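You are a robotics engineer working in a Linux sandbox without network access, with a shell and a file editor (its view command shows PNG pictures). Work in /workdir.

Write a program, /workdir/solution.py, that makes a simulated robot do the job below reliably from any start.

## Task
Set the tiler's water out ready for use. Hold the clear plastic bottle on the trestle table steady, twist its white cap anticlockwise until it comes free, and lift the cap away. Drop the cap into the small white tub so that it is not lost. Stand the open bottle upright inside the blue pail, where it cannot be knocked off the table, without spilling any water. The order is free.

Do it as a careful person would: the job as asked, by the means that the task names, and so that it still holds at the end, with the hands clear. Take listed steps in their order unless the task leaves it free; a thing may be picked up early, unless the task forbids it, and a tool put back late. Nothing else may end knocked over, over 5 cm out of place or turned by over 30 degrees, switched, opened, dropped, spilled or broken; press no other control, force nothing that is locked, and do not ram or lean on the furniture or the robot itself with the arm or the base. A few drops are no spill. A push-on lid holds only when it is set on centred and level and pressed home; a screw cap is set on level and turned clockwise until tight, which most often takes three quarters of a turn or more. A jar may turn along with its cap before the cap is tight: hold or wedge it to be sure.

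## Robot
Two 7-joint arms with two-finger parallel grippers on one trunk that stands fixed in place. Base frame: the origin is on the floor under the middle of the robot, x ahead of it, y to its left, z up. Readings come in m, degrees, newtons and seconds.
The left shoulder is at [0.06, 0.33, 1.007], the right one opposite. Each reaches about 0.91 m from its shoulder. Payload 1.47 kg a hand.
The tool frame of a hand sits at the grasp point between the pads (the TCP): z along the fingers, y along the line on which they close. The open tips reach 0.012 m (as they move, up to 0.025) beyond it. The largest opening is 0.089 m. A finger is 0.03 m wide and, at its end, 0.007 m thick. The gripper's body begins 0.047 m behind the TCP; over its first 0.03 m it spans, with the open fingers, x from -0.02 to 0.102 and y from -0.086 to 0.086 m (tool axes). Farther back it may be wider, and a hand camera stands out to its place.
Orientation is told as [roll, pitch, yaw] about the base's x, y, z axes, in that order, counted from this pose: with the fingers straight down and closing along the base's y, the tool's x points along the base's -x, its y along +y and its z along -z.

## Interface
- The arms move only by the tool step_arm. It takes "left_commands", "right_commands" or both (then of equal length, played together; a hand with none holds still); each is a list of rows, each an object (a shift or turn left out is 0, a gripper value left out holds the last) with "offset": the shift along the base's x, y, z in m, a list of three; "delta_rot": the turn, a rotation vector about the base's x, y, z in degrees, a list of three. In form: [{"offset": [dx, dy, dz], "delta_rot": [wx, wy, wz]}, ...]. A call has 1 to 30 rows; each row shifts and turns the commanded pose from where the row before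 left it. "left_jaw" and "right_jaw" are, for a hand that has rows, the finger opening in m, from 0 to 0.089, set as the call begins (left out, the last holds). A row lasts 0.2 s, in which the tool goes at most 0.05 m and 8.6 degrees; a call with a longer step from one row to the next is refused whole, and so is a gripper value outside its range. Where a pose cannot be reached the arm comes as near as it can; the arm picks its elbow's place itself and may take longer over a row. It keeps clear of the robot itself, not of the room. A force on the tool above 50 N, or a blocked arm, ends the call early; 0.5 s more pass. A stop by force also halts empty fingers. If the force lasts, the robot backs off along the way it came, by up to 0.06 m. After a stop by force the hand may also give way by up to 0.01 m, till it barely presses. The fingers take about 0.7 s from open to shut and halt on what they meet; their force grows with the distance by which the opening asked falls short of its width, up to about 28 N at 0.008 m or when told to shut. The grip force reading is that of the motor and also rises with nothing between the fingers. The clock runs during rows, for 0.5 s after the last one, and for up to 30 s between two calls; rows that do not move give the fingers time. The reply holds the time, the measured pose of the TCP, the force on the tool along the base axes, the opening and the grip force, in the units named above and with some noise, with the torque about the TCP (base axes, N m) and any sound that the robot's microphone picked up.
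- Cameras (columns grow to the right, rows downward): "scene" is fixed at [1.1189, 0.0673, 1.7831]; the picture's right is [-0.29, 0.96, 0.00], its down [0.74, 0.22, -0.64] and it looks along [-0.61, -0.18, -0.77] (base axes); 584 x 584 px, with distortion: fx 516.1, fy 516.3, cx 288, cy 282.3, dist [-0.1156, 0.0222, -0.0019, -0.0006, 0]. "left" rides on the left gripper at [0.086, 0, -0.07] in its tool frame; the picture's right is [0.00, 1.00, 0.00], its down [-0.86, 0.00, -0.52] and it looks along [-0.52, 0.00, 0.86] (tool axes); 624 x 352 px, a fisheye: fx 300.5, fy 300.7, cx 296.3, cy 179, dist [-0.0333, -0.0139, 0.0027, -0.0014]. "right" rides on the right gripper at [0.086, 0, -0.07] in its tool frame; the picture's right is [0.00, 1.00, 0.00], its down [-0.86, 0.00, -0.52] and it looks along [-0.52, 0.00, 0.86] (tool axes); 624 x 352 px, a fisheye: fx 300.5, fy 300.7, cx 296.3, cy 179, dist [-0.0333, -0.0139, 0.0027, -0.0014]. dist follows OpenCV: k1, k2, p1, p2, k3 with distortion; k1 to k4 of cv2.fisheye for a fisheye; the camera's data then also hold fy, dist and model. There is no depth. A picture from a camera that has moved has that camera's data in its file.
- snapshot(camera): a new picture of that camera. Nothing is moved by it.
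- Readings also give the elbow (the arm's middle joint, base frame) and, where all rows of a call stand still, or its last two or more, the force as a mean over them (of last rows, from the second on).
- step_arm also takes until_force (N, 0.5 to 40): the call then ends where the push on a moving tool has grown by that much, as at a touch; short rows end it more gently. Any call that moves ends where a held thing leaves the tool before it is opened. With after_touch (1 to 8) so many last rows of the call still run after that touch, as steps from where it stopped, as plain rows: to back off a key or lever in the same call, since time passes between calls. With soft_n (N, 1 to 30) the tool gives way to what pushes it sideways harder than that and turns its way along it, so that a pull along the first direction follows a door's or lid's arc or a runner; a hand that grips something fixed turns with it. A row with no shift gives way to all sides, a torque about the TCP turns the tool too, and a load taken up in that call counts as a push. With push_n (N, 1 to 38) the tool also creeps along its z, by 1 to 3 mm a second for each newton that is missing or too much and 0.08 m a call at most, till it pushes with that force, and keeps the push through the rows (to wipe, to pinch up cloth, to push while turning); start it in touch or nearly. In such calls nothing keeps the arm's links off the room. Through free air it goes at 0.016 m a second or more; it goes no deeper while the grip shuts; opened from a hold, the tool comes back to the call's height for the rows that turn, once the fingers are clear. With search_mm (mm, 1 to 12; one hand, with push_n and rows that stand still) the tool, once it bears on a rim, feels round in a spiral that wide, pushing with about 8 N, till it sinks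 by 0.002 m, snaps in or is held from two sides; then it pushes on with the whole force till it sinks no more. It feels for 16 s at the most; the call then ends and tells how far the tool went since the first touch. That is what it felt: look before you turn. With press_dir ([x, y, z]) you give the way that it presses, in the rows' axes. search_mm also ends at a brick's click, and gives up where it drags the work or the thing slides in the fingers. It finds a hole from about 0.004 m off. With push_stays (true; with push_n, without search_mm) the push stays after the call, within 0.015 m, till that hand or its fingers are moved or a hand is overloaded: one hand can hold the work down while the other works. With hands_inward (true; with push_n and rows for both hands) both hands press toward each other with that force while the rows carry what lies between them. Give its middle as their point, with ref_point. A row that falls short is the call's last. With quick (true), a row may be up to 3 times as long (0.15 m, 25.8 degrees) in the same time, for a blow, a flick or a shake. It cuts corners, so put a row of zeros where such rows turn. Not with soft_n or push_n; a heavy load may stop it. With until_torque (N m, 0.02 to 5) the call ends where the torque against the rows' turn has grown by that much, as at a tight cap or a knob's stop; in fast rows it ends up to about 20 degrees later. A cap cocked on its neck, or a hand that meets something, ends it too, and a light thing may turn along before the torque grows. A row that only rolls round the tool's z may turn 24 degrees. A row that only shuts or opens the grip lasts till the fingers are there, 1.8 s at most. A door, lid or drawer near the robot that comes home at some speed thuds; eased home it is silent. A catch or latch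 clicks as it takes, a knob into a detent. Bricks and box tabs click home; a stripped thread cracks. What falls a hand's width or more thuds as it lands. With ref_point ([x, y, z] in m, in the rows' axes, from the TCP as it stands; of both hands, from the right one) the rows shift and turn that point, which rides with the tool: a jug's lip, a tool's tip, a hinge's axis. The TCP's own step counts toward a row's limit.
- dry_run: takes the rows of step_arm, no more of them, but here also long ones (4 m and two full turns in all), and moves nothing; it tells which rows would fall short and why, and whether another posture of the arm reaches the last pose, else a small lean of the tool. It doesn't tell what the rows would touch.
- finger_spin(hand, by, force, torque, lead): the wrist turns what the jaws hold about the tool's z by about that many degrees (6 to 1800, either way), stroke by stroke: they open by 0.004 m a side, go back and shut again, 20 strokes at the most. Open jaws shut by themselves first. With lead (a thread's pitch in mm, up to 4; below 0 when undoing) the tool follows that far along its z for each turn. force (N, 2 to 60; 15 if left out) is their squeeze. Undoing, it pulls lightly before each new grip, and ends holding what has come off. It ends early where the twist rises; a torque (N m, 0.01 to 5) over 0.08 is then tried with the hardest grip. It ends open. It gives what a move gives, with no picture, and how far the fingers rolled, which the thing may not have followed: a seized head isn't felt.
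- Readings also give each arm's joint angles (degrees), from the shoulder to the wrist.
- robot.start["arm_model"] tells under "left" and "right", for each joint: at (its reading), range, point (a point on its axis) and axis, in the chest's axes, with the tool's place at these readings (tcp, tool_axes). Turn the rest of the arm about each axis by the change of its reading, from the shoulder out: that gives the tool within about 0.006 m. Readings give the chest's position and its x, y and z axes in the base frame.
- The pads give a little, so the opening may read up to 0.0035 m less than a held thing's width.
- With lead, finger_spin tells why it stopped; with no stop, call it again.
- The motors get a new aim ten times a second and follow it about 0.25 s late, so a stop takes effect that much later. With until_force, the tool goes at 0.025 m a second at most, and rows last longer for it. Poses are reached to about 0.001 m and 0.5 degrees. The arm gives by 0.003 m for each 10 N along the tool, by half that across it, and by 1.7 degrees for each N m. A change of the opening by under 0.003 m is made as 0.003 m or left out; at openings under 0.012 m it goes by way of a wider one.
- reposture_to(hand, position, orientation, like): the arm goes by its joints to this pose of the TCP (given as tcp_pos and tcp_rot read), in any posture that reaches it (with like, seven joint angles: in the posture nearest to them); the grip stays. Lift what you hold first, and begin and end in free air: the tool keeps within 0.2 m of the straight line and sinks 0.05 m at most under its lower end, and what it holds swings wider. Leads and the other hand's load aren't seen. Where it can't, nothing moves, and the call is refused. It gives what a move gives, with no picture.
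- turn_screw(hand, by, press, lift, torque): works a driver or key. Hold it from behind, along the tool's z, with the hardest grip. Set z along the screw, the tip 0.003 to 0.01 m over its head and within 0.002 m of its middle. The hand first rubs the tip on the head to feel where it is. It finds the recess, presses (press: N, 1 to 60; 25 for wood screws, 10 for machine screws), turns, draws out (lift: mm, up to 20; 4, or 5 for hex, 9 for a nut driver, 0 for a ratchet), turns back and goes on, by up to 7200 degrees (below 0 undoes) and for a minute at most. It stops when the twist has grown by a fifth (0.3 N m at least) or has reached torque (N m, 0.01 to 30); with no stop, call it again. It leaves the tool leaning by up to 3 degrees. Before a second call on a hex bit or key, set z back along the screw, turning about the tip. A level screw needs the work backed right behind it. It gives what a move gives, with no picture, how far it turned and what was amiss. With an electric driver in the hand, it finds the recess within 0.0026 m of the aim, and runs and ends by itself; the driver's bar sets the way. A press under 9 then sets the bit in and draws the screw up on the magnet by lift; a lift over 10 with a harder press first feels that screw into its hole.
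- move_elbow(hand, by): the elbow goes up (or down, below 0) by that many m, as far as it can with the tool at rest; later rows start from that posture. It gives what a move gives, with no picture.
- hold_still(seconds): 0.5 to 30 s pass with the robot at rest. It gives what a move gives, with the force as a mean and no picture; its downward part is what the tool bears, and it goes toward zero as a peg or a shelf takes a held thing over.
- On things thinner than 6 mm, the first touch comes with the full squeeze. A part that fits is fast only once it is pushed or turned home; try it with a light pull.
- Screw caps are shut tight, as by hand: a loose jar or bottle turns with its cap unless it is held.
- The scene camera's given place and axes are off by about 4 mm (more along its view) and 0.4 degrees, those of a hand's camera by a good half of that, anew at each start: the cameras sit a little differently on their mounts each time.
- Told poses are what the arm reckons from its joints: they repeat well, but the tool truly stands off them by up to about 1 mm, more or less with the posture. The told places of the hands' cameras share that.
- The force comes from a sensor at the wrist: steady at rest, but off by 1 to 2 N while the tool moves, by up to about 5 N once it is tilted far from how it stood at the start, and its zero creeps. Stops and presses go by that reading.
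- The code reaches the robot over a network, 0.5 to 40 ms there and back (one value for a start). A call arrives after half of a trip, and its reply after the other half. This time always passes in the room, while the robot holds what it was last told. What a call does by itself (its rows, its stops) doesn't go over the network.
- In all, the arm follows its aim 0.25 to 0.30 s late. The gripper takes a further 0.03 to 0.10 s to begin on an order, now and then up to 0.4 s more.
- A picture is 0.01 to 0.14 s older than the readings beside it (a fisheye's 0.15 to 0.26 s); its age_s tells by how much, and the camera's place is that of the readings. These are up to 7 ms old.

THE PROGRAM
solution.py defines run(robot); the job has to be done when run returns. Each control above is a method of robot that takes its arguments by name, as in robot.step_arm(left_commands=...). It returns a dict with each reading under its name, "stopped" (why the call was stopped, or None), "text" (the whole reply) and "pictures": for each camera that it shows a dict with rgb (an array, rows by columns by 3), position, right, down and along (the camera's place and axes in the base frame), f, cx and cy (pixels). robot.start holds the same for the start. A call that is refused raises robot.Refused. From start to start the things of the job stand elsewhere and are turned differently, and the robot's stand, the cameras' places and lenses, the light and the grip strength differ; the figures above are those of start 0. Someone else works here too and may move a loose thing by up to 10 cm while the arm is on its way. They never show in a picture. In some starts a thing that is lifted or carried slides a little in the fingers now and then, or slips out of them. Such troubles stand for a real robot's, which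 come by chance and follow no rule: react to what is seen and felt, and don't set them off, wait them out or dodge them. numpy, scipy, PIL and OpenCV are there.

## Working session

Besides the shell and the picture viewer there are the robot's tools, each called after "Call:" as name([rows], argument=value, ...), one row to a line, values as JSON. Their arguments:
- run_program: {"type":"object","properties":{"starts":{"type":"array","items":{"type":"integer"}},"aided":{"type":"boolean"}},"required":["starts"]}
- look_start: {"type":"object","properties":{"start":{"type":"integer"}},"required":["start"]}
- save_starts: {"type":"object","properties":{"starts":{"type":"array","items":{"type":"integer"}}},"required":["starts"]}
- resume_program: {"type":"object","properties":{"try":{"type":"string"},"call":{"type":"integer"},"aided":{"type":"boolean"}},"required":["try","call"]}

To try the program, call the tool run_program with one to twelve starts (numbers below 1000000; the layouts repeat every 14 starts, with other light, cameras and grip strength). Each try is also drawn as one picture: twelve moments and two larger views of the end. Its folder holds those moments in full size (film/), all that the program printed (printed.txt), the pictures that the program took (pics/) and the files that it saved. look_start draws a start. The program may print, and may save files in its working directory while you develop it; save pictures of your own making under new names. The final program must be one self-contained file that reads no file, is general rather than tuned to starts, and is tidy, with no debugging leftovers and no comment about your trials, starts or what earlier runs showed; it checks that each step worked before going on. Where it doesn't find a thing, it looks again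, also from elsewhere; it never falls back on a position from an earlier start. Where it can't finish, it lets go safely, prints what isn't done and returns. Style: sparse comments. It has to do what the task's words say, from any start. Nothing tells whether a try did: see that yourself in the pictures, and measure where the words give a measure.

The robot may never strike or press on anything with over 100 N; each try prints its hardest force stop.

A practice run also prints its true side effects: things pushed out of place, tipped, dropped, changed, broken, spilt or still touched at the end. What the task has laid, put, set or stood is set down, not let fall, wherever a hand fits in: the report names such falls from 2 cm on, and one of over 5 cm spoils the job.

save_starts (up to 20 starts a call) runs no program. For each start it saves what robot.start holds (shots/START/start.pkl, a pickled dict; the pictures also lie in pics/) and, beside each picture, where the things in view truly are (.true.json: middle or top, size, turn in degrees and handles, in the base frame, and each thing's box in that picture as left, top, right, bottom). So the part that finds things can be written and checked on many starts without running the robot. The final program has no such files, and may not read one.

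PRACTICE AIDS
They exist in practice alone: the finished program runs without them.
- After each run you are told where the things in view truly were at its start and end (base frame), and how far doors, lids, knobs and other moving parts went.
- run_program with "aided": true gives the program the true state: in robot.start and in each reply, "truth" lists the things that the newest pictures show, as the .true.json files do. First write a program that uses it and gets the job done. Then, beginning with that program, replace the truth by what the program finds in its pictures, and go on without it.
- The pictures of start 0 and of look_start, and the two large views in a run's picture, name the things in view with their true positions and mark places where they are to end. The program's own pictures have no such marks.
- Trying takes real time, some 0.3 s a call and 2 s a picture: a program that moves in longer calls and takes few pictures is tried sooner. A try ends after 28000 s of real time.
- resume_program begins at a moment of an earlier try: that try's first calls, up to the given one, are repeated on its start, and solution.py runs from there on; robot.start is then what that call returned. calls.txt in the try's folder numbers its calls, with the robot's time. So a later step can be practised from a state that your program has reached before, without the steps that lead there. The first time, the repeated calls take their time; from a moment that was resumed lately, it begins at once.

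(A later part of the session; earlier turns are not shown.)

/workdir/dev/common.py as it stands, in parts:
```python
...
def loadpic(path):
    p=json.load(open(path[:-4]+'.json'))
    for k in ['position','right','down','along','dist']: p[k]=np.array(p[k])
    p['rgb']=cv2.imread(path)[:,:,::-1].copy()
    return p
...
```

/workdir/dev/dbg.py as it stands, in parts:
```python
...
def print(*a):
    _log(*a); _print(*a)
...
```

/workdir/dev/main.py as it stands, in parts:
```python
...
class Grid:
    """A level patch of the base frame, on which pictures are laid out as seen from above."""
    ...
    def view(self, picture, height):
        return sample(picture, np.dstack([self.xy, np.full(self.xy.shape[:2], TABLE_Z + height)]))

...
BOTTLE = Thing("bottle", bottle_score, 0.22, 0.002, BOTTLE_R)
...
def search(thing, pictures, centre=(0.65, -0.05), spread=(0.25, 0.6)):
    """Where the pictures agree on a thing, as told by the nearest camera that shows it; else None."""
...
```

View /workdir/start0/pics/000_scene.png

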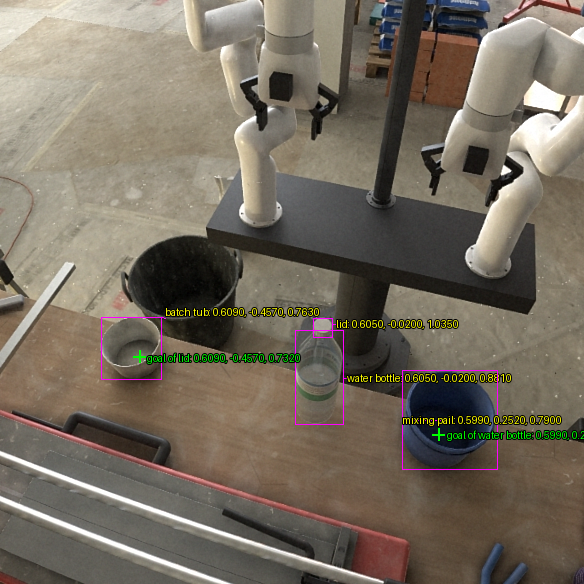

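```bash
cd /workdir; ls runs/014_start14 runs/014_start14/pics runs/014_start14/film; cat runs/014_start14/log.txt | cut -c1-260
```

```text
runs/014_start14:
calls.txt
film
film.png
log.txt
pics
printed.txt
solution.py

runs/014_start14/film:
00_0s.png
01_8s.png
02_15s.png
03_26s.png
04_36s.png
05_42s.png
06_84s.png
07_93s.png
08_104s.png
09_123s.png
10_130s.png
11_138s.png

runs/014_start14/pics:
000_left.json
000_left.png
000_right.json
000_right.png
000_scene.json
000_scene.png
004_right.json
004_right.png
009_left.json
009_left.png
010_scene.json
010_scene.png
012_left.json
012_left.png
015_right.json
015_right.png
019_left.json
019_left.png
022_left.json
022_left.png
026_left.json
026_left.png
032_right.json
032_right.png
041_right.json
041_right.png
045_right.json
045_right.png
055_right.json
055_right.png
058_right.json
058_right.png
065_right.json
065_right.png
078_right.json
078_right.png
089_left.json
089_left.png
#1 t=2.0 prepare  r [0.4201, -0.3303, 1.1199] [0.0, -0.1, -10.2] F[0.4, 0.3, 0.1] w0.0888 g0.0 q[56, -32, -40, 112, -20, 93, -150] | F[-0.1, 0.3, -0.4] g0.0
#2 t=3.1 prepare  r [0.42, -0.3302, 1.1202] [0.0, -0.2, -10.2] F[-0.3, 0.2, 0.1] w0.0888 g0.0 q[56, -32, -40, 113, -20, 93, -150] | F[0.1, 0.1, -0.2] g0.2
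  #4 snap right
#5 t=5.3 prepare  l [0.3596, 0.1505, 1.2049] [0.0, 0.1, 0.1] F[0.5, 0.4, 0.0] w0.0888 g0.0 q[69, -22, -26, 96, -10, 104, -138] | F[0.0, 0.2, 0.1] g0.0
#6 t=6.5 prepare  l [0.3596, 0.1503, 1.205] [-0.1, 0.0, 0.1] F[0.5, 0.1, 0.1] w0.0888 g0.0 q[69, -22, -26, 96, -10, 104, -138] | F[-0.2, 0.1, 0.1] g0.1
  #8 snap left
  #9 snap scene
  #11 snap left
#12 t=9.4 survey  r [0.4203, -0.3302, 1.1203] [0.1, 0.3, -9.7] F[-0.1, 0.2, -0.1] w0.0888 g0.1 q[57, -32, -40, 112, -19, 93, -150] | F[0.4, 0.1, 0.0] g0.1
  #14 snap right
    see tub [ 0.6082 -0.456 ] max [0.71, 0.66, 0.85] err [-0.8  1. ]
    see pail [0.6003 0.2549] max [0.93, 0.9, 0.48] err [1.3 2.9]
    see bottle [ 0.6041 -0.0201] max [0.67, 0.54, 0.52] err [-0.9 -0.1]
#15 t=14.9 take_bottle reposture_to l [0.4866, 0.0558, 1.1102] [0.0, 69.8, 147.4] F[0.5, 0.5, -1.2] w0.0888 g0.1 q[34, -21, 0, 154, 2, -22, -2] | F[-0.3, 0.2, 0.2] g0.1
  #17 snap left
    see bottle [ 0.6021 -0.0218] max [0.58] err [-2.9 -1.8]
#18 t=17.7 take_bottle  l [0.5265, 0.0273, 0.9991] [-0.6, 82.3, 146.2] F[1.0, 0.4, -1.8] w0.0888 g0.0 q[34, 18, -1, 148, 0, -68, 0] | F[0.0, 0.2, -0.1] g0.0
  #20 snap left
    see bottle [ 0.6008 -0.0241] max [0.61] err [-4.2 -4.1]
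#21 t=20.5 take_bottle  l [0.5974, -0.0221, 0.9853] [-0.2, 81.8, 146.6] F[1.0, 0.7, -1.6] w0.0888 g0.0 q[34, 30, -1, 129, 0, -60, 0] | F[0.0, 0.3, -0.2] g0.0
  #23 snap left
    see cap [ 0.6026 -0.0267] max [0.82] err [-2.4 -6.7]
#24 t=25.7 take_bottle  l [0.5967, -0.022, 0.9007] [0.2, 81.9, 147.0] F[0.9, 0.4, -1.7] w0.0888 g0.0 q[34, 44, 0, 124, 0, -70, 0] | F[0.0, 0.2, -0.3] g0.1
#26 t=28.6 take_bottle  l [0.5969, -0.0221, 0.9015] [-0.3, 82.1, 146.5] F[0.0, 1.3, 1.2] w0.082 g10.6 q[34, 44, 0, 124, 0, -70, 0] | F[0.1, 0.1, -0.1] g0.1
  #28 snap right
    see tub [ 0.6083 -0.456 ] max [0.86] err [-0.7  1. ]
    see pail None max [0.07]
      TRUE water bottle [0.606, -0.021, 0.882] -> [0.606, -0.02, 0.897] tilt 1
      TRUE lid [0.607, -0.021, 1.035] -> [0.606, -0.019, 1.05] tilt 1
#29 t=30.9 bring_within_reach>shift_bottle>carry  l [0.5968, -0.0218, 0.9164] [2.7, 81.9, 149.5] F[0.8, 0.3, -8.2] w0.0816 g10.0 q[33, 42, 0, 125, 0, -69, 0] | F[0.1, -0.2, 0.1] g0.0
      TRUE lid [0.606, -0.019, 1.05] -> [0.6, -0.021, 1.052] tilt 1
#30 t=31.6 bring_within_reach>shift_bottle>carry  l [0.5916, -0.0235, 0.9185] [-1.5, 82.2, 144.8] F[1.1, 0.5, -8.2] w0.0816 g9.9 q[34, 41, 0, 126, 0, -69, 0] | F[0.2, 0.1, 0.0] g0.1
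      TRUE water bottle [0.601, -0.022, 0.899] -> [0.602, -0.023, 0.882] tilt 0
      TRUE lid [0.6, -0.021, 1.052] -> [0.602, -0.023, 1.035] tilt 0
#31 t=33.4 bring_within_reach>shift_bottle>set_down  l [0.5925, -0.0244, 0.9015] [-0.8, 82.5, 145.4] F[1.7, -0.3, -5.3] w0.0816 g9.6 q[35, 44, -2, 124, 0, -71, 1] | F[0.1, 0.4, -0.1] g0.1 STOP stopped in row 6 (left hand): the force on the tool changed by as m
#32 t=34.1 bring_within_reach>shift_bottle>set_down  l [0.5921, -0.0244, 0.9017] [-1.9, 82.5, 144.4] F[1.3, 0.2, -3.9] w0.0816 g9.8 q[35, 44, -2, 124, 0, -71, 1] | F[0.2, 0.2, -0.2] g0.0
#33 t=36.5 unscrew  r [0.5949, -0.0258, 1.0935] [-0.3, 0.0, 4.6] F[0.2, 0.2, 0.5] w0.0888 g0.0 q[47, 39, -38, 46, 22, 100, -164] | F[2.0, -0.2, -2.1] g9.9
  #35 snap right
    see cap [ 0.6003 -0.0231] max [0.77] err [-0.7 -0.1]
#36 t=40.5 unscrew  r [0.595, -0.0263, 1.0936] [0.1, 0.1, -85.5] F[0.2, -0.1, -0.2] w0.0888 g0.1 q[53, 42, -53, 46, 34, 102, -78] | F[2.1, -0.4, -2.0] g9.8
  #38 snap right
    see cap [ 0.6006 -0.022 ] max [0.77] err [-0.4  1. ]
#39 t=42.9 unscrew  r [0.5948, -0.0261, 1.0935] [0.0, 0.1, -85.3] F[0.1, 0.1, -0.2] w0.06 g0.2 q[53, 42, -53, 46, 34, 102, -78] | F[1.9, -0.3, -1.8] g9.4
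#40 t=43.8 unscrew  r [0.6005, -0.0229, 1.0706] [0.0, 0.1, -85.4] F[0.0, 0.3, -0.4] w0.06 g0.0 q[54, 42, -53, 51, 33, 99, -79] | F[2.0, -0.1, -2.6] g10.0
#41 t=45.4 unscrew  r [0.6008, -0.0218, 1.0485] [0.0, 0.1, -85.3] F[0.0, 0.2, -0.2] w0.06 g0.0 q[58, 41, -53, 57, 32, 94, -80] | F[2.2, 0.0, -1.9] g10.0
      TRUE lid [0.601, -0.023, 1.035] -> [0.602, -0.022, 1.043] tilt 0
#42 t=78.9 unscrew finger_spin r [0.6021, -0.0227, 1.056] [0.1, -0.2, -5.4] F[0.2, 0.1, -0.1] w0.0324 g27.4 q[33, 33, -5, 57, 3, 90, -146] | F[0.8, 0.6, -6.4] g9.7 STOP it has come off its thread and is still held
      TRUE lid [0.602, -0.022, 1.043] -> [0.602, -0.023, 1.071] tilt 0
#43 t=80.9 unscrew  r [0.6022, -0.0235, 1.0835] [0.1, -0.2, -5.5] F[0.6, 0.4, -0.3] w0.0324 g27.8 q[32, 36, -5, 47, 3, 97, -146] | F[0.9, 0.7, -6.6] g9.9
      TRUE lid [0.602, -0.023, 1.071] -> [0.607, -0.455, 1.071] tilt 1
#44 t=84.4 drop_cap  r [0.6073, -0.4551, 1.0836] [-0.2, 0.1, -37.6] F[-0.2, 0.2, -0.2] w0.0324 g28.3 q[4, 19, -23, 75, 7, 88, -160] | F[0.9, 0.6, -6.6] g9.8
  #46 snap right
    see tub [ 0.6089 -0.455 ] max [0.86] err [-0.1  2. ]
      TRUE lid [0.607, -0.454, 1.071] -> [0.609, -0.455, 0.869] tilt 1
#47 t=87.5 drop_cap  r [0.6089, -0.455, 0.8814] [0.3, 0.0, -38.0] F[-0.2, 0.0, -0.2] w0.0324 g28.0 q[4, 24, -19, 102, 9, 56, -161] | F[0.6, 0.3, -6.2] g9.6
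  #49 snap right
    see tub [ 0.6088 -0.4556] max [0.63] err [-0.2  1.4]
      TRUE lid [0.609, -0.455, 0.869] -> [0.609, -0.454, 0.766] tilt 1
#50 t=93.3 drop_cap  r [0.609, -0.4546, 0.7788] [0.3, 0.0, -38.0] F[-0.2, 0.3, 0.0] w0.0324 g28.5 q[3, 33, -17, 106, 14, 43, -164] | F[0.9, 0.8, -6.2] g10.4
      TRUE lid [0.609, -0.454, 0.766] -> [0.596, -0.456, 0.735] tilt 0
#51 t=94.6 drop_cap  r [0.6091, -0.4546, 0.7787] [0.3, 0.0, -38.0] F[-0.2, 0.0, 0.1] w0.0504 g0.1 q[3, 33, -17, 106, 14, 43, -164] | F[0.9, 0.9, -6.4] g10.1
#52 t=96.0 drop_cap  r [0.6082, -0.4551, 0.8804] [0.3, 0.0, -38.0] F[-0.3, 0.6, -0.6] w0.0504 g0.1 q[5, 24, -21, 102, 10, 56, -162] | F[0.8, 0.6, -6.1] g10.1
#53 t=96.7 drop_cap>sees_cap_in_tub  r [0.6099, -0.4555, 0.8819] [-0.1, -0.2, -38.0] F[0.1, 0.0, -0.3] w0.0504 g0.0 q[6, 24, -21, 102, 10, 56, -161] | F[0.7, 0.5, -6.6] g9.6
  #55 snap right
    see cap [ 0.5948 -0.4545] max [0.95] err [-1.2  1.5]
#56 t=98.7 drop_cap>withdraw_right  r [0.609, -0.4552, 0.9252] [-0.1, -0.2, -38.1] F[0.3, 0.2, -0.1] w0.0504 g0.1 q[6, 21, -21, 98, 8, 62, -160] | F[1.3, 0.1, -6.8] g9.8
#57 t=100.6 drop_cap>withdraw_right  r [0.61, -0.4558, 1.0836] [-0.1, -0.2, -38.0] F[-0.5, -0.1, 0.4] w0.0504 g0.0 q[3, 19, -20, 74, 6, 88, -159] | F[0.4, 0.4, -5.3] g9.4
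#58 t=102.8 drop_cap>withdraw_right  r [0.4198, -0.3307, 1.1192] [-0.2, -0.1, -9.7] F[0.7, 0.4, -0.1] w0.0504 g0.0 q[16, -23, -12, 114, -5, 89, -165] | F[0.8, 0.1, -6.2] g9.8
#59 t=104.3 drop_cap>withdraw_right  r [0.4197, -0.3306, 1.1194] [-0.1, 0.2, -9.7] F[0.2, 0.0, -0.1] w0.0888 g0.0 q[16, -22, -12, 113, -5, 89, -166] | F[0.5, 0.2, -6.2] g9.6
#60 t=105.7 stand_in_pail>carry>firm_up  l [0.5921, -0.0239, 0.9019] [-1.8, 82.3, 144.5] F[0.3, 0.5, -5.5] w0.0796 g16.1 q[35, 44, -2, 125, 0, -71, 1] | F[0.2, 0.1, -0.3] g0.1
      TRUE water bottle [0.602, -0.023, 0.882] -> [0.602, -0.023, 1.053] tilt 0
#61 t=109.3 stand_in_pail>carry  l [0.5923, -0.0236, 1.073] [-0.1, 82.6, 146.2] F[0.9, 0.5, -7.8] w0.0796 g16.7 q[34, 16, -1, 131, 0, -49, 0] | F[0.0, -0.1, -0.2] g0.0
      TRUE water bottle [0.602, -0.023, 1.053] -> [0.604, 0.259, 1.056] tilt 1
#62 t=113.6 stand_in_pail>carry  l [0.5959, 0.2561, 1.0763] [0.4, 81.7, 165.2] F[1.0, 0.3, -7.8] w0.0796 g16.2 q[14, 1, -15, 150, -20, -54, 10] | F[0.1, 0.2, -0.2] g0.1
#63 t=115.8 stand_in_pail>watch_pail  r [0.496, -0.0368, 1.1052] [44.7, 0.3, -12.7] F[-0.1, -0.3, -0.3] w0.0888 g0.0 q[32, -10, -9, 119, 45, 52, -167] | F[1.3, 0.3, -7.8] g16.7
  #65 snap right
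    see pail [0.5972 0.253 ] max [0.68] err [-1.8  1. ]
      TRUE water bottle [0.604, 0.259, 1.056] -> [0.605, 0.258, 0.906] tilt 1
#66 t=123.4 stand_in_pail>set_down  l [0.5964, 0.2553, 0.9254] [2.1, 81.7, 166.7] F[1.1, 0.5, -7.7] w0.0796 g16.5 q[15, 34, -14, 145, -14, -81, 9] | F[0.2, 0.1, -0.4] g0.0
      TRUE water bottle [0.605, 0.258, 0.906] -> [0.604, 0.259, 0.886] tilt 1
#67 t=125.2 stand_in_pail>set_down  l [0.5954, 0.2558, 0.9057] [-1.3, 81.8, 163.9] F[1.2, 0.3, -5.6] w0.0796 g16.6 q[15, 38, -14, 144, -12, -84, 8] | F[0.1, 0.0, -0.5] g0.0 STOP stopped in row 6 (left hand): the force on the tool changed by as much as was aske
#68 t=126.0 stand_in_pail>set_down  l [0.5955, 0.2559, 0.9057] [-1.1, 81.8, 164.1] F[0.3, 0.6, -3.3] w0.0796 g17.1 q[14, 38, -14, 144, -12, -84, 8] | F[0.0, -0.1, -0.4] g0.1
#69 t=127.3 stand_in_pail>release_bottle>withdraw_left  l [0.5953, 0.256, 0.9048] [-1.1, 81.8, 164.1] F[0.8, 0.2, -1.3] w0.0888 g0.0 q[14, 38, -14, 144, -12, -84, 8] | F[0.0, -0.2, -0.5] g0.0
#70 t=130.1 stand_in_pail>release_bottle>withdraw_left  l [0.5922, 0.257, 0.9851] [-1.7, 81.8, 163.5] F[0.6, 0.3, -1.4] w0.0888 g0.0 q[15, 20, -15, 150, -15, -72, 8] | F[0.2, -0.2, -0.3] g0.2
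#71 t=131.6 stand_in_pail>release_bottle>withdraw_left  l [0.5077, 0.2789, 1.0004] [-1.3, 81.9, 163.9] F[0.8, 0.4, -1.4] w0.0888 g0.1 q[13, 7, -18, 166, -20, -76, 4] | F[0.0, 0.0, -0.4] g0.1
#72 t=133.2 stand_in_pail>release_bottle>withdraw_left  l [0.4601, 0.2921, 1.1097] [-0.5, 70.1, 164.6] F[0.6, 0.2, -1.1] w0.0888 g0.0 q[18, -49, -29, 167, -44, -10, 18] | F[0.3, 0.0, 0.2] g0.1
  #74 snap left
    see pail [0.5998 0.2519] max [0.77] err [ 0.8 -0.1]
    see bottle [0.6007 0.2589] max [0.65] err [-1.3 -1.1]
#75 t=137.0 withdraw_right  r [0.4194, -0.3296, 1.1203] [0.2, 0.1, -9.9] F[0.0, 0.1, 0.0] w0.0888 g0.0 q[18, -23, -14, 113, -5, 89, -165] | F[0.8, 0.1, -1.3] g0.2
#76 t=138.2 withdraw_right  r [0.4195, -0.3297, 1.1207] [0.2, 0.1, -9.9] F[-0.1, 0.2, -0.2] w0.0888 g0.0 q[18, -23, -13, 113, -5, 89, -165] | F[1.0, 0.1, -1.4] g0.0
Done: the cap is in the tub and the open bottle stands in the pail.
edge 0.518132032140797 cal [1.  2.  0.3] [2.3 0.7 4. ]
```

```bash
cd /workdir/dev; cat > t10.py <<'E'
from common import loadpic, load
from main import *
import glob
def prof(pictures,bottle):
    grid = Grid(bottle - [0.2, 0], (0.18, 0.2), 0.002)
    step = 0
    for picture in pictures:
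        colour, shown = grid.view(picture, 0)
        slope = np.gradient(cv2.GaussianBlur(colour, (0, 0), 1), axis=0)
        inside = cv2.erode(shown.astype(np.uint8), np.ones((11, 11)))
        step = step + np.linalg.norm(np.median(slope * inside[..., None], axis=1), axis=-1)
    return grid.xy[:,0,0], step
for d in sorted(glob.glob('../runs/014_*')):
    P=[loadpic(glob.glob(d+f'/pics/0{k}.png')[0]) for k in('1[0-3]_left','1[3-7]_right')]
    S=loadpic(glob.glob(d+f'/pics/01?_scene.png')[0])
    b=search(BOTTLE,P)
    o=d[-8:]+f' b{b[0]:.3f}'
    for pics in (P[:1],P[1:],[S],P):
        x,tot=prof(pics,b); pk=[k for k in range(1,len(x)-1) if tot[k]>=tot[k-1] and tot[k]>tot[k+1]]
        pk=sorted(pk,key=lambda k:-tot[k])[:3]
        o+=' | '+' '.join(f'{x[k]:.3f}:{tot[k]:.2f}' for k in pk)
    print(o)
E
python t10.py; grep -h "^edge" ../runs/014*/log.txt
```

```text
_start14 b0.610 | 0.518:0.12 0.528:0.10 0.258:0.02 | 0.524:0.23 0.534:0.13 0.570:0.01 | 0.414:0.04 0.542:0.03 0.334:0.03 | 0.524:0.24 0.534:0.16 0.258:0.02
_start15 b0.610 | 0.516:0.11 0.528:0.07 0.260:0.01 | 0.518:0.21 0.530:0.10 0.378:0.01 | 0.526:0.05 0.430:0.02 0.570:0.01 | 0.518:0.32 0.530:0.17 0.378:0.02
_start17 b0.620 | 0.516:0.10 0.528:0.09 0.254:0.02 | 0.520:0.20 0.532:0.09 0.568:0.01 | 0.524:0.16 0.334:0.01 0.560:0.01 | 0.520:0.23 0.530:0.13 0.254:0.02
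_start18 b0.692 | 0.562:0.13 0.578:0.09 0.666:0.02 | 0.568:0.20 0.582:0.09 0.618:0.01 | 0.436:0.02 0.430:0.02 0.486:0.02 | 0.566:0.27 0.580:0.14 0.666:0.02
_start19 b0.640 | 0.520:0.08 0.532:0.07 0.278:0.01 | 0.516:0.20 0.528:0.08 0.614:0.01 | 0.530:0.05 0.336:0.03 0.360:0.02 | 0.516:0.23 0.528:0.10 0.616:0.02
_start20 b0.703 | 0.565:0.11 0.581:0.10 0.615:0.01 | 0.571:0.20 0.583:0.10 0.619:0.01 | 0.529:0.03 0.459:0.03 0.349:0.02 | 0.569:0.25 0.583:0.17 0.619:0.02
_start21 b0.660 | 0.528:0.09 0.514:0.05 0.636:0.02 | 0.518:0.18 0.530:0.10 0.628:0.01 | 0.530:0.04 0.352:0.02 0.426:0.02 | 0.518:0.22 0.530:0.17 0.618:0.02
_start22 b0.596 | 0.528:0.11 0.514:0.09 0.240:0.06 | 0.518:0.24 0.530:0.15 0.566:0.02 | 0.532:0.09 0.432:0.03 0.570:0.02 | 0.518:0.29 0.528:0.23 0.240:0.06
_start23 b0.572 | 0.476:0.14 0.466:0.12 0.256:0.02 | 0.470:0.23 0.480:0.11 0.514:0.01 | 0.196:0.09 0.454:0.02 0.478:0.02 | 0.468:0.29 0.478:0.20 0.256:0.02
_start24 b0.650 | 0.528:0.08 0.514:0.07 0.564:0.02 | 0.518:0.20 0.528:0.09 0.566:0.01 | 0.520:0.17 0.598:0.04 0.608:0.02 | 0.518:0.25 0.528:0.17 0.564:0.03
_start25 b0.596 | 0.532:0.08 0.520:0.07 0.248:0.03 | 0.520:0.21 0.532:0.10 0.568:0.01 | 0.404:0.02 0.488:0.02 0.446:0.02 | 0.520:0.27 0.532:0.18 0.248:0.03
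_start27 b0.605 | 0.477:0.14 0.467:0.11 0.259:0.02 | 0.467:0.21 0.477:0.10 0.563:0.02 | 0.479:0.13 0.517:0.02 0.503:0.01 | 0.467:0.32 0.477:0.24 0.563:0.03
edge 0.518132032140797 cal [1.  2.  0.3] [2.3 0.7 4. ]
edge 0.5177104663954898 cal [-0.3  0.3 -4. ] [-1.  -1.   2.3]
edge 0.5180945607924445 cal [ 1.7  0.7 -5.3] [-0.7 -1.   3.4]
edge 0.5656136908608801 cal [-3.4  3.7  3.3] [ 1.3 -1.   0.7]
edge 0.517767128754465 cal [ 0.3 -2.6  0.7] [-1.3  0.3 -2.7]
edge 0.5798706115078325 cal [ 0.4 -1.   1.3] [4. 3. 0.]
edge 0.5155540640657519 cal [ 1.3  0.3 -4. ] [ 2.   2.4 -1. ]
edge 0.5263769366789048 cal [ 3.   1.6 -3. ] [ 0.  -0.7 -0.7]
edge 0.47633128145560993 cal [-0.7 -1.3 -2.6] [-1.   1.3  3.3]
edge 0.5167250485716934 cal [ 0.  -1.6 -2. ] [-2.3  3.   2.6]
edge 0.5196109536695084 cal [ 1.   0.3 -2.7] [ 2.   2.  -1.7]
edge 0.4686535610386401 cal [-1.  -0.7 -5.3] [ 0.   0.6 -2.3]
```

```bash
cd /workdir; grep -n -B6 -A6 "left the tool" runs/014_start21/log.txt | cut -c1-280; grep -l "left the tool" runs/*/log.txt runs/*/printed.txt; cat dev/slides.py; python dev/slides.py runs/014*/log.txt
```

```text
65-    see cap [ 0.6034 -0.457 ] max [0.95] err [-1.6 -0. ]
66-#57 t=99.1 drop_cap>withdraw_right  r [0.6073, -0.4546, 0.9251] [-0.2, -0.2, -37.8] F[0.0, -0.4, -0.6] w0.05 g0.0 q[8, 21, -24, 99, 9, 62, -161] | F[0.3, -0.2, -4.2] g15.5
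67-#58 t=101.0 drop_cap>withdraw_right  r [0.6083, -0.4532, 1.083] [-0.1, -0.2, -37.8] F[-0.3, 0.5, -0.9] w0.05 g0.0 q[5, 19, -23, 75, 7, 87, -159] | F[0.0, 0.0, -4.0] g15.3
68-#59 t=103.3 drop_cap>withdraw_right  r [0.4199, -0.3295, 1.1199] [0.0, -0.2, -10.0] F[0.0, 0.0, -0.6] w0.05 g0.0 q[19, -23, -14, 114, -6, 89, -164] | F[0.5, 0.4, -4.6] g15.5
69-#60 t=104.8 drop_cap>withdraw_right  r [0.4201, -0.3296, 1.1199] [0.0, -0.2, -10.0] F[-0.1, -0.2, -0.9] w0.0889 g0.1 q[19, -23, -14, 114, -6, 89, -164] | F[0.6, 0.1, -4.5] g15.9
70-      TRUE water bottle [0.661, -0.192, 0.882] -> [0.667, -0.196, 0.882] tilt 0
71:#61 t=107.3 stand_in_pail>carry  l [0.6568, -0.1892, 1.0227] [1.6, 82.1, 140.3] F[0.4, 0.1, 0.7] w0.0749 g0.0 q[28, 47, 20, 91, 6, -39, -19] | F[0.1, -0.1, -0.9] g0.0 STOP stopped in row 11 (left hand): the held thing left the tool; the commanded pose is now the measured one
72-Setback: the bottle slipped from the fingers.
73-#62 t=108.7 withdraw_left  l [0.6571, -0.189, 1.0224] [1.5, 82.1, 140.2] F[0.3, -0.1, 0.4] w0.0889 g0.0 q[28, 47, 20, 91, 6, -39, -19] | F[0.0, -0.4, -0.8] g0.0
74-#63 t=109.4 withdraw_left  l [0.6544, -0.1872, 1.0226] [1.5, 82.2, 140.3] F[0.7, 0.0, 0.5] w0.0889 g0.2 q[28, 46, 21, 92, 6, -40, -18] | F[0.0, -0.1, -0.8] g0.0
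75-#64 t=111.0 withdraw_left  l [0.5891, -0.1297, 1.0225] [1.6, 82.2, 140.3] F[0.3, -0.1, 0.1] w0.0889 g0.1 q[23, 34, 23, 116, 4, -50, -14] | F[0.0, 0.1, -0.8] g0.1
76-#65 t=112.3 withdraw_left  l [0.552, -0.0961, 1.1101] [0.2, 69.8, 139.2] F[0.7, -0.5, 1.1] w0.0889 g0.1 q[19, 7, 24, 125, 10, -21, -11] | F[-0.3, 0.1, -0.5] g0.1
77-  #66 snap scene
runs/014_start21/log.txt
runs/006_start4/printed.txt
runs/010_start11/printed.txt
runs/010_start13/printed.txt
runs/010_start3/printed.txt
runs/010_start9/printed.txt
import sys,re,numpy as np
for f in sys.argv[1:]:
    lid=bot=None; o=[];b=[]
    for l in open(f):
        m=re.match(r'\s+TRUE (lid|water bottle) .* -> \[(.*)\] tilt (\S+)',l)
        if m:
            v=np.array(eval(m.group(2)))
            if m.group(1)=='lid': lid=v
            else: bot=v; tilt=m.group(3)
            continue
        m=re.match(r'#\d+ t=\S+ (\S*) .*?([lr]) \[(.*?)\]',l)
        if m:
            p=np.array(eval(m.group(3)))
            if m.group(2)=='r' and lid is not None and m.group(1) in('unscrew','drop_cap'): o.append(round((lid[2]-p[2])*1000))
            if m.group(2)=='l' and bot is not None and re.search('carry|set_down',m.group(1)): b.append(f"{m.group(1).split('>')[0][:2]}{m.group(1).split('>')[-1][:1]}{round((bot[2]-p[2])*1000+19)}/{tilt}")
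            lid=bot=None
    print(f.split('/')[1],o,' '.join(b))
014_start14 [-13, -12, -13, -12, -13, -44] brc0/1 brs0/0 stc-1/0 stc-1/1 sts0/1 sts-1/1
014_start15 [-14, -13, -13, -14, -14, -42] brc1/0 brc1/0 brs1/0 stc0/0 stc0/0 sts0/0 sts0/0
014_start17 [-13, -13, -13, -13, -13, -43] brc0/0 brc0/0 brs0/0 stc-1/0 stc-1/0 sts0/0 sts0/0
014_start18 [-13, -13, -11, -8, -8, -43] brc0/0 brc0/0 brs0/0 stc0/0 stc-10/1 sts-13/2 sts-13/2
014_start19 [-13, -12, -13, -13, -12, -43] brc0/1 brc-1/1 brs0/0 stc-1/0 stc0/0 sts0/0 sts1/0
014_start20 [-11, -11, -11, -11, -7, -42] brc0/0 brc-1/1 brs-1/1 stc-1/0 stc-5/0 sts-6/0 sts-5/0
014_start21 [-14, -13, -13, -14, -13, -44] brc0/0 brs0/0 stc-122/0 stc0/2 stc-1/2 sts-1/3 sts0/2
014_start22 [-12, -12, -12, -12, -12, -43] stc0/0 stc0/0 sts0/0 sts0/0
014_start23 [-12, -12, -12, -12, -12, -43] stc-1/0 stc0/0 sts-1/0 sts0/0
014_start24 [-9, -10, -9, -10, -9, -43] brc0/0 brc-1/0 brs0/0 stc-1/0 stc-12/0 sts-11/0 sts-11/0
014_start25 [-13, -13, -13, -13, -13, -43] stc0/0 stc0/0 sts0/0 sts1/0
014_start27 [-11, -7, -3, -2, -3, -43] stc0/0 stc1/0 sts0/0 sts1/0
```

```bash
cd /workdir; for d in 006_start4 010_start11 010_start13 010_start3 010_start9; do echo == $d; grep -n -B3 -A1 "left the tool" runs/$d/printed.txt | cut -c1-330; done; sed -n 76,120p runs/014_start21/log.txt | cut -c1-230
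```

```text
== 006_start4
67-    l [0.6276, -0.3682, 0.9566] [-19.1, 78.9, 131.1] F[-1.9, 2.1, -5.1] T[-0.09, 0.15, -0.03] w0.0752 g18.6 q[68.9, 85.9, -68.8, 36.0, -3.6, 5.9, 71.2]
68-[carry] t=84.6 stop=stopped in row 11 (right hand): the force on the tool passed its limit at 54 N (the readings are from after the stop); the commanded pose is now the measured one
69-    l [0.6154, -0.2662, 0.9458] [-34.8, 72.5, 114.5] F[1.3, -4.9, -9.2] T[0.22, 0.23, 0.11] w0.0755 g18.1 q[87.3, 73.7, -69.0, 83.9, -10.6, -19.4, 65.4]
70:[lower] t=88.2 stop=stopped in row 10 (left hand): the held thing left the tool; the commanded pose is now the measured one
71-    l [0.6209, -0.2617, 0.8525] [-43.8, 73.7, 106.1] F[-1.2, 1.9, -1.0] T[0.11, 0.12, -0.03] w0.0742 g14.6 q[87.3, 93.3, -75.4, 79.4, 6.7, -21.2, 67.4]
== 010_start11
1-down w 0.0888 g 0.0 Fz 0.7 z 0.9097 {}
2:grip80 w 0.0828 g 8.0 Fz 0.4 z 0.9086 {'stopped': 'stopped in row 4 (left hand): the held thing left the tool; the commanded pose is now the measured one', 'stopped in row 4 (left hand)': 'the held thing left the tool; the commanded pose is now the measured one'}
3-spin w 0.0812 g 6.1 Fz 0.3 z 0.9078 {'stopped': 'the grip shut on nothing', 'fingers rolled': -1.0, 'strokes': 1}
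--
6-grip0.085 w 0.0848 g 0.1 Fz 0.6 z 0.91 {}
7-   lifted w 0.0848 g 0.0 Fz 0.3 z 0.9155 {}
8-open w 0.0888 g 0.1 Fz 0.2 z 0.9101 {}
9:grip0.083 w 0.0836 g 2.0 Fz 0.2 z 0.9102 {'stopped': 'stopped in row 3 (left hand): the held thing left the tool; the commanded pose is now the measured one', 'stopped in row 3 (left hand)': 'the held thing left the tool; the commanded pose is now the measured one'}
10-   lifted w 0.0836 g 2.1 Fz -3.6 z 0.9151 {}
11-open w 0.0888 g 0.1 Fz 0.6 z 0.91 {}
12-grip0.082 w 0.0828 g 2.5 Fz 1.2 z 0.9103 {}
13:   lifted w 0.0824 g 2.8 Fz -1.8 z 0.9151 {'stopped': 'stopped in row 2 (left hand): the held thing left the tool; the commanded pose is now the measured one', 'stopped in row 2 (left hand)': 'the held thing left the tool; the commanded pose is now the measured one'}
14-open w 0.0884 g 0.1 Fz 0.4 z 0.9106 {}
== 010_start13
7-   lifted w 0.0855 g 1.1 Fz -0.1 z 0.9145 {}
8-open w 0.0888 g 0.0 Fz 2.0 z 0.9109 {}
9-grip0.083 w 0.0835 g 1.9 Fz 2.1 z 0.9102 {}
10:   lifted w 0.0835 g 1.4 Fz 0.2 z 0.9162 {'stopped': 'stopped in row 2 (left hand): the held thing left the tool; the commanded pose is now the measured one', 'stopped in row 2 (left hand)': 'the held thing left the tool; the commanded pose is now the measured one'}
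11-open w 0.0884 g 0.1 Fz 1.9 z 0.9063 {}
12-grip0.082 w 0.0828 g 3.3 Fz 2.3 z 0.9065 {}
13:   lifted w 0.0825 g 2.1 Fz -0.6 z 0.915 {'stopped': 'stopped in row 4 (left hand): the held thing left the tool; the commanded pose is now the measured one', 'stopped in row 4 (left hand)': 'the held thing left the tool; the commanded pose is now the measured one'}
14-open w 0.0888 g 0.1 Fz 2.0 z 0.9049 {}
== 010_start3
4-yaw 150.0 149.0
5-open w 0.0888 g 0.1 Fz -0.2 z 0.9108 {}
6-grip0.085 w 0.0848 g 3.0 Fz 0.1 z 0.9108 {}
7:   lifted w 0.0848 g 2.9 Fz -3.1 z 0.9149 {'stopped': 'stopped in row 2 (left hand): the held thing left the tool; the commanded pose is now the measured one', 'stopped in row 2 (left hand)': 'the held thing left the tool; the commanded pose is now the measured one'}
8-open w 0.0888 g 0.2 Fz 0.0 z 0.9048 {}
9:grip0.083 w 0.0844 g 6.6 Fz -0.3 z 0.9052 {'stopped': 'stopped in row 3 (left hand): the held thing left the tool; the commanded pose is now the measured one', 'stopped in row 3 (left hand)': 'the held thing left the tool; the commanded pose is now the measured one'}
10-   lifted w 0.0836 g 5.5 Fz -6.8 z 0.9148 {}
== 010_start9
4-yaw 166.0 166.0
5-open w 0.0889 g 0.1 Fz -0.6 z 0.9097 {}
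6-grip0.085 w 0.0858 g 1.6 Fz -0.1 z 0.9099 {}
7:   lifted w 0.0858 g 2.4 Fz -3.6 z 0.9155 {'stopped': 'stopped in row 3 (left hand): the held thing left the tool; the commanded pose is now the measured one', 'stopped in row 3 (left hand)': 'the held thing left the tool; the commanded pose is now the measured one'}
8-open w 0.0886 g 0.0 Fz -0.8 z 0.9102 {}
#65 t=112.3 withdraw_left  l [0.552, -0.0961, 1.1101] [0.2, 69.8, 139.2] F[0.7, -0.5, 1.1] w0.0889 g0.1 q[19, 7, 24, 125, 10, -21, -11] | F[-0.3, 0.1, -0.5] g0.1
  #66 snap scene
  #68 snap left
#69 t=114.1 survey  r [0.4199, -0.3296, 1.1199] [0.0, -0.2, -10.0] F[-0.2, 0.3, -0.8] w0.0889 g0.1 q[19, -23, -14, 114, -6, 89, -164] | F[0.5, -0.1, 0.4] g0.1
  #71 snap right
    see tub [ 0.607  -0.4558] max [0.72, 0.76, 0.85] err [-0.  -0.8]
    see pail [ 0.6301 -0.0094] max [0.92, 0.06, 0.88] err [-1.9 -2.4]
    see bottle [ 0.6667 -0.1989] max [0.6, 0.47, 0.37] err [ 0.7 -1.9]
#72 t=117.0 take_bottle reposture_to l [0.5616, -0.1069, 1.1103] [0.2, 69.8, 139.0] F[0.5, -0.1, 0.7] w0.0889 g0.1 q[23, 10, 22, 121, 13, -21, -14] | F[-0.2, 0.2, -0.8] g0.0
  #74 snap left
    see bottle [ 0.6667 -0.1988] max [0.44] err [ 0.7 -1.8]
#75 t=119.7 take_bottle  l [0.5989, -0.1394, 1.0004] [-0.5, 82.2, 138.4] F[0.7, 0.4, 0.3] w0.0889 g0.0 q[25, 38, 22, 112, 4, -51, -15] | F[0.0, 0.0, -1.1] g0.1
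  #77 snap left
    see bottle [ 0.6663 -0.1983] max [0.52] err [ 0.3 -1.3]
#78 t=122.5 take_bottle  l [0.663, -0.1956, 0.9848] [-0.8, 82.2, 138.1] F[0.4, 0.0, 0.1] w0.0889 g0.1 q[30, 53, 19, 87, 4, -41, -18] | F[-0.1, 0.0, -0.8] g0.1
#79 t=126.4 take_bottle  l [0.6635, -0.1959, 0.9] [-0.2, 81.7, 138.8] F[0.6, -0.4, 0.3] w0.0889 g0.1 q[31, 64, 18, 82, 0, -46, -17] | F[0.0, 0.0, -1.0] g0.0
#81 t=129.3 take_bottle  l [0.6631, -0.1947, 0.9006] [0.0, 82.0, 139.1] F[0.9, 2.2, 3.2] w0.0796 g8.3 q[30, 64, 18, 82, 0, -47, -17] | F[-0.2, -0.3, -0.8] g0.0
#82 t=130.7 take_bottle>firm_up  l [0.6631, -0.1955, 0.9008] [-1.6, 81.9, 137.6] F[-0.1, 2.4, 3.5] w0.0781 g13.2 q[31, 64, 18, 82, 1, -47, -17] | F[-0.1, -0.2, -0.9] g0.1
      TRUE water bottle [0.667, -0.198, 0.882] -> [0.667, -0.199, 1.054] tilt 2
#83 t=134.2 stand_in_pail>carry  l [0.6636, -0.1956, 1.0734] [0.0, 81.7, 139.1] F[0.8, 0.2, -6.2] w0.0778 g11.4 q[31, 42, 17, 88, 9, -32, -19] | F[-0.1, -0.1, -1.0] g0.0
      TRUE water bottle [0.667, -0.199, 1.054] -> [0.631, -0.01, 1.055] tilt 2
#84 t=137.3 stand_in_pail>carry  l [0.6269, -0.0075, 1.075] [2.1, 82.0, 150.9] F[0.3, 0.2, -6.5] w0.0778 g11.3 q[15, 19, 18, 126, 3, -47, -7] | F[-0.1, 0.1, -0.6] g0.0
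#85 t=139.3 stand_in_pail>watch_pail  r [0.4405, -0.255, 1.1055] [44.9, 0.3, -30.6] F[-0.2, -0.4, -0.5] w0.0889 g0.2 q[22, -39, -23, 140, 29, 56, -161] | F[0.4, 0.1, -6.3] g11.6
  #87 snap right
    see pail [ 0.63   -0.0089] max [0.69] err [-2.  -1.9]
      TRUE water bottle [0.631, -0.01, 1.055] -> [0.631, -0.01, 0.908] tilt 3
#88 t=146.9 stand_in_pail>set_down  l [0.6269, -0.0076, 0.9276] [2.1, 82.0, 150.9] F[0.6, 0.1, -6.0] w0.0778 g11.7 q[16, 43, 18, 122, 0, -65, -12] | F[0.1, -0.3, -0.8] g0.1
      TRUE water bottle [0.631, -0.01, 0.908] -> [0.631, -0.01, 0.887] tilt 2
#89 t=148.9 stand_in_pail>set_down  l [0.6269, -0.0074, 0.9061] [1.6, 82.0, 150.5] F[1.0, 0.3, -3.2] w0.0778 g11.6 q[17, 46, 17, 121, -1, -67, -12] | F[-0.1, 0.0, -1.0] g0.1 STOP stopped in row 7 (left hand): the force on the tool
#90 t=149.6 stand_in_pail>set_down  l [0.627, -0.0074, 0.9061] [1.7, 81.9, 150.6] F[0.7, 0.4, -1.3] w0.0778 g11.3 q[17, 46, 17, 121, -1, -67, -12] | F[0.2, -0.3, -1.0] g0.0
      TRUE water bottle [0.631, -0.01, 0.887] -> [0.636, -0.013, 0.885] tilt 0
#91 t=151.4 stand_in_pail>release_bottle>withdraw_left  l [0.6271, -0.0074, 0.906] [1.9, 81.9, 150.7] F[0.6, 0.1, 0.5] w0.0886 g0.0 q[17, 46, 17, 121, -1, -67, -12] | F[-0.2, -0.3, -1.1] g0.1
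#92 t=153.9 stand_in_pail>release_bottle>withdraw_left  l [0.6237, -0.0059, 0.984] [1.9, 82.0, 151.3] F[0.4, 0.3, 0.4] w0.0886 g0.1 q[16, 33, 19, 126, 2, -60, -11] | F[-0.1, -0.3, -0.9] g0.1
#93 t=155.4 stand_in_pail>release_bottle>withdraw_left  l [0.5505, 0.0401, 1.0002] [2.0, 82.0, 151.3] F[0.3, 0.0, 0.3] w0.0886 g0.0 q[13, 20, 20, 145, 2, -66, -7] | F[-0.1, -0.1, -0.9] g0.0
#94 t=157.1 stand_in_pail>release_bottle>withdraw_left  l [0.5072, 0.0652, 1.1103] [-0.1, 70.1, 148.8] F[0.5, -0.1, 0.6] w0.0886 g0.1 q[14, -18, 10, 150, -20, -24, 18] | F[0.1, -0.2, -1.2] g0.1
  #96 snap left
    see pail [ 0.6333 -0.0088] max [0.7] err [ 1.3 -1.8]
    see bottle [ 0.6362 -0.0155] max [0.64] err [ 0.2 -2.5]
#97 t=160.6 withdraw_right  r [0.4191, -0.33, 1.1194] [-0.2, -0.1, -10.0] F[-0.2, 0.0, -0.8] w0.0889 g0.0 q[20, -23, -15, 114, -6, 89, -164] | F[0.3, 0.0, 0.6] g0.0
#98 t=161.7 withdraw_right  r [0.4199, -0.3305, 1.1198] [-0.2, -0.1, -10.1] F[-0.4, -0.3, -0.9] w0.0889 g0.0 q[20, -23, -15, 114, -6, 89, -164] | F[0.4, -0.1, 0.4] g0.0
Done: the cap is in the tub and the open bottle stands in the pail.
edge 0.5155540640657519 cal [ 1.3  0.3 -4. ] [ 2.   2.4 -1. ]
```

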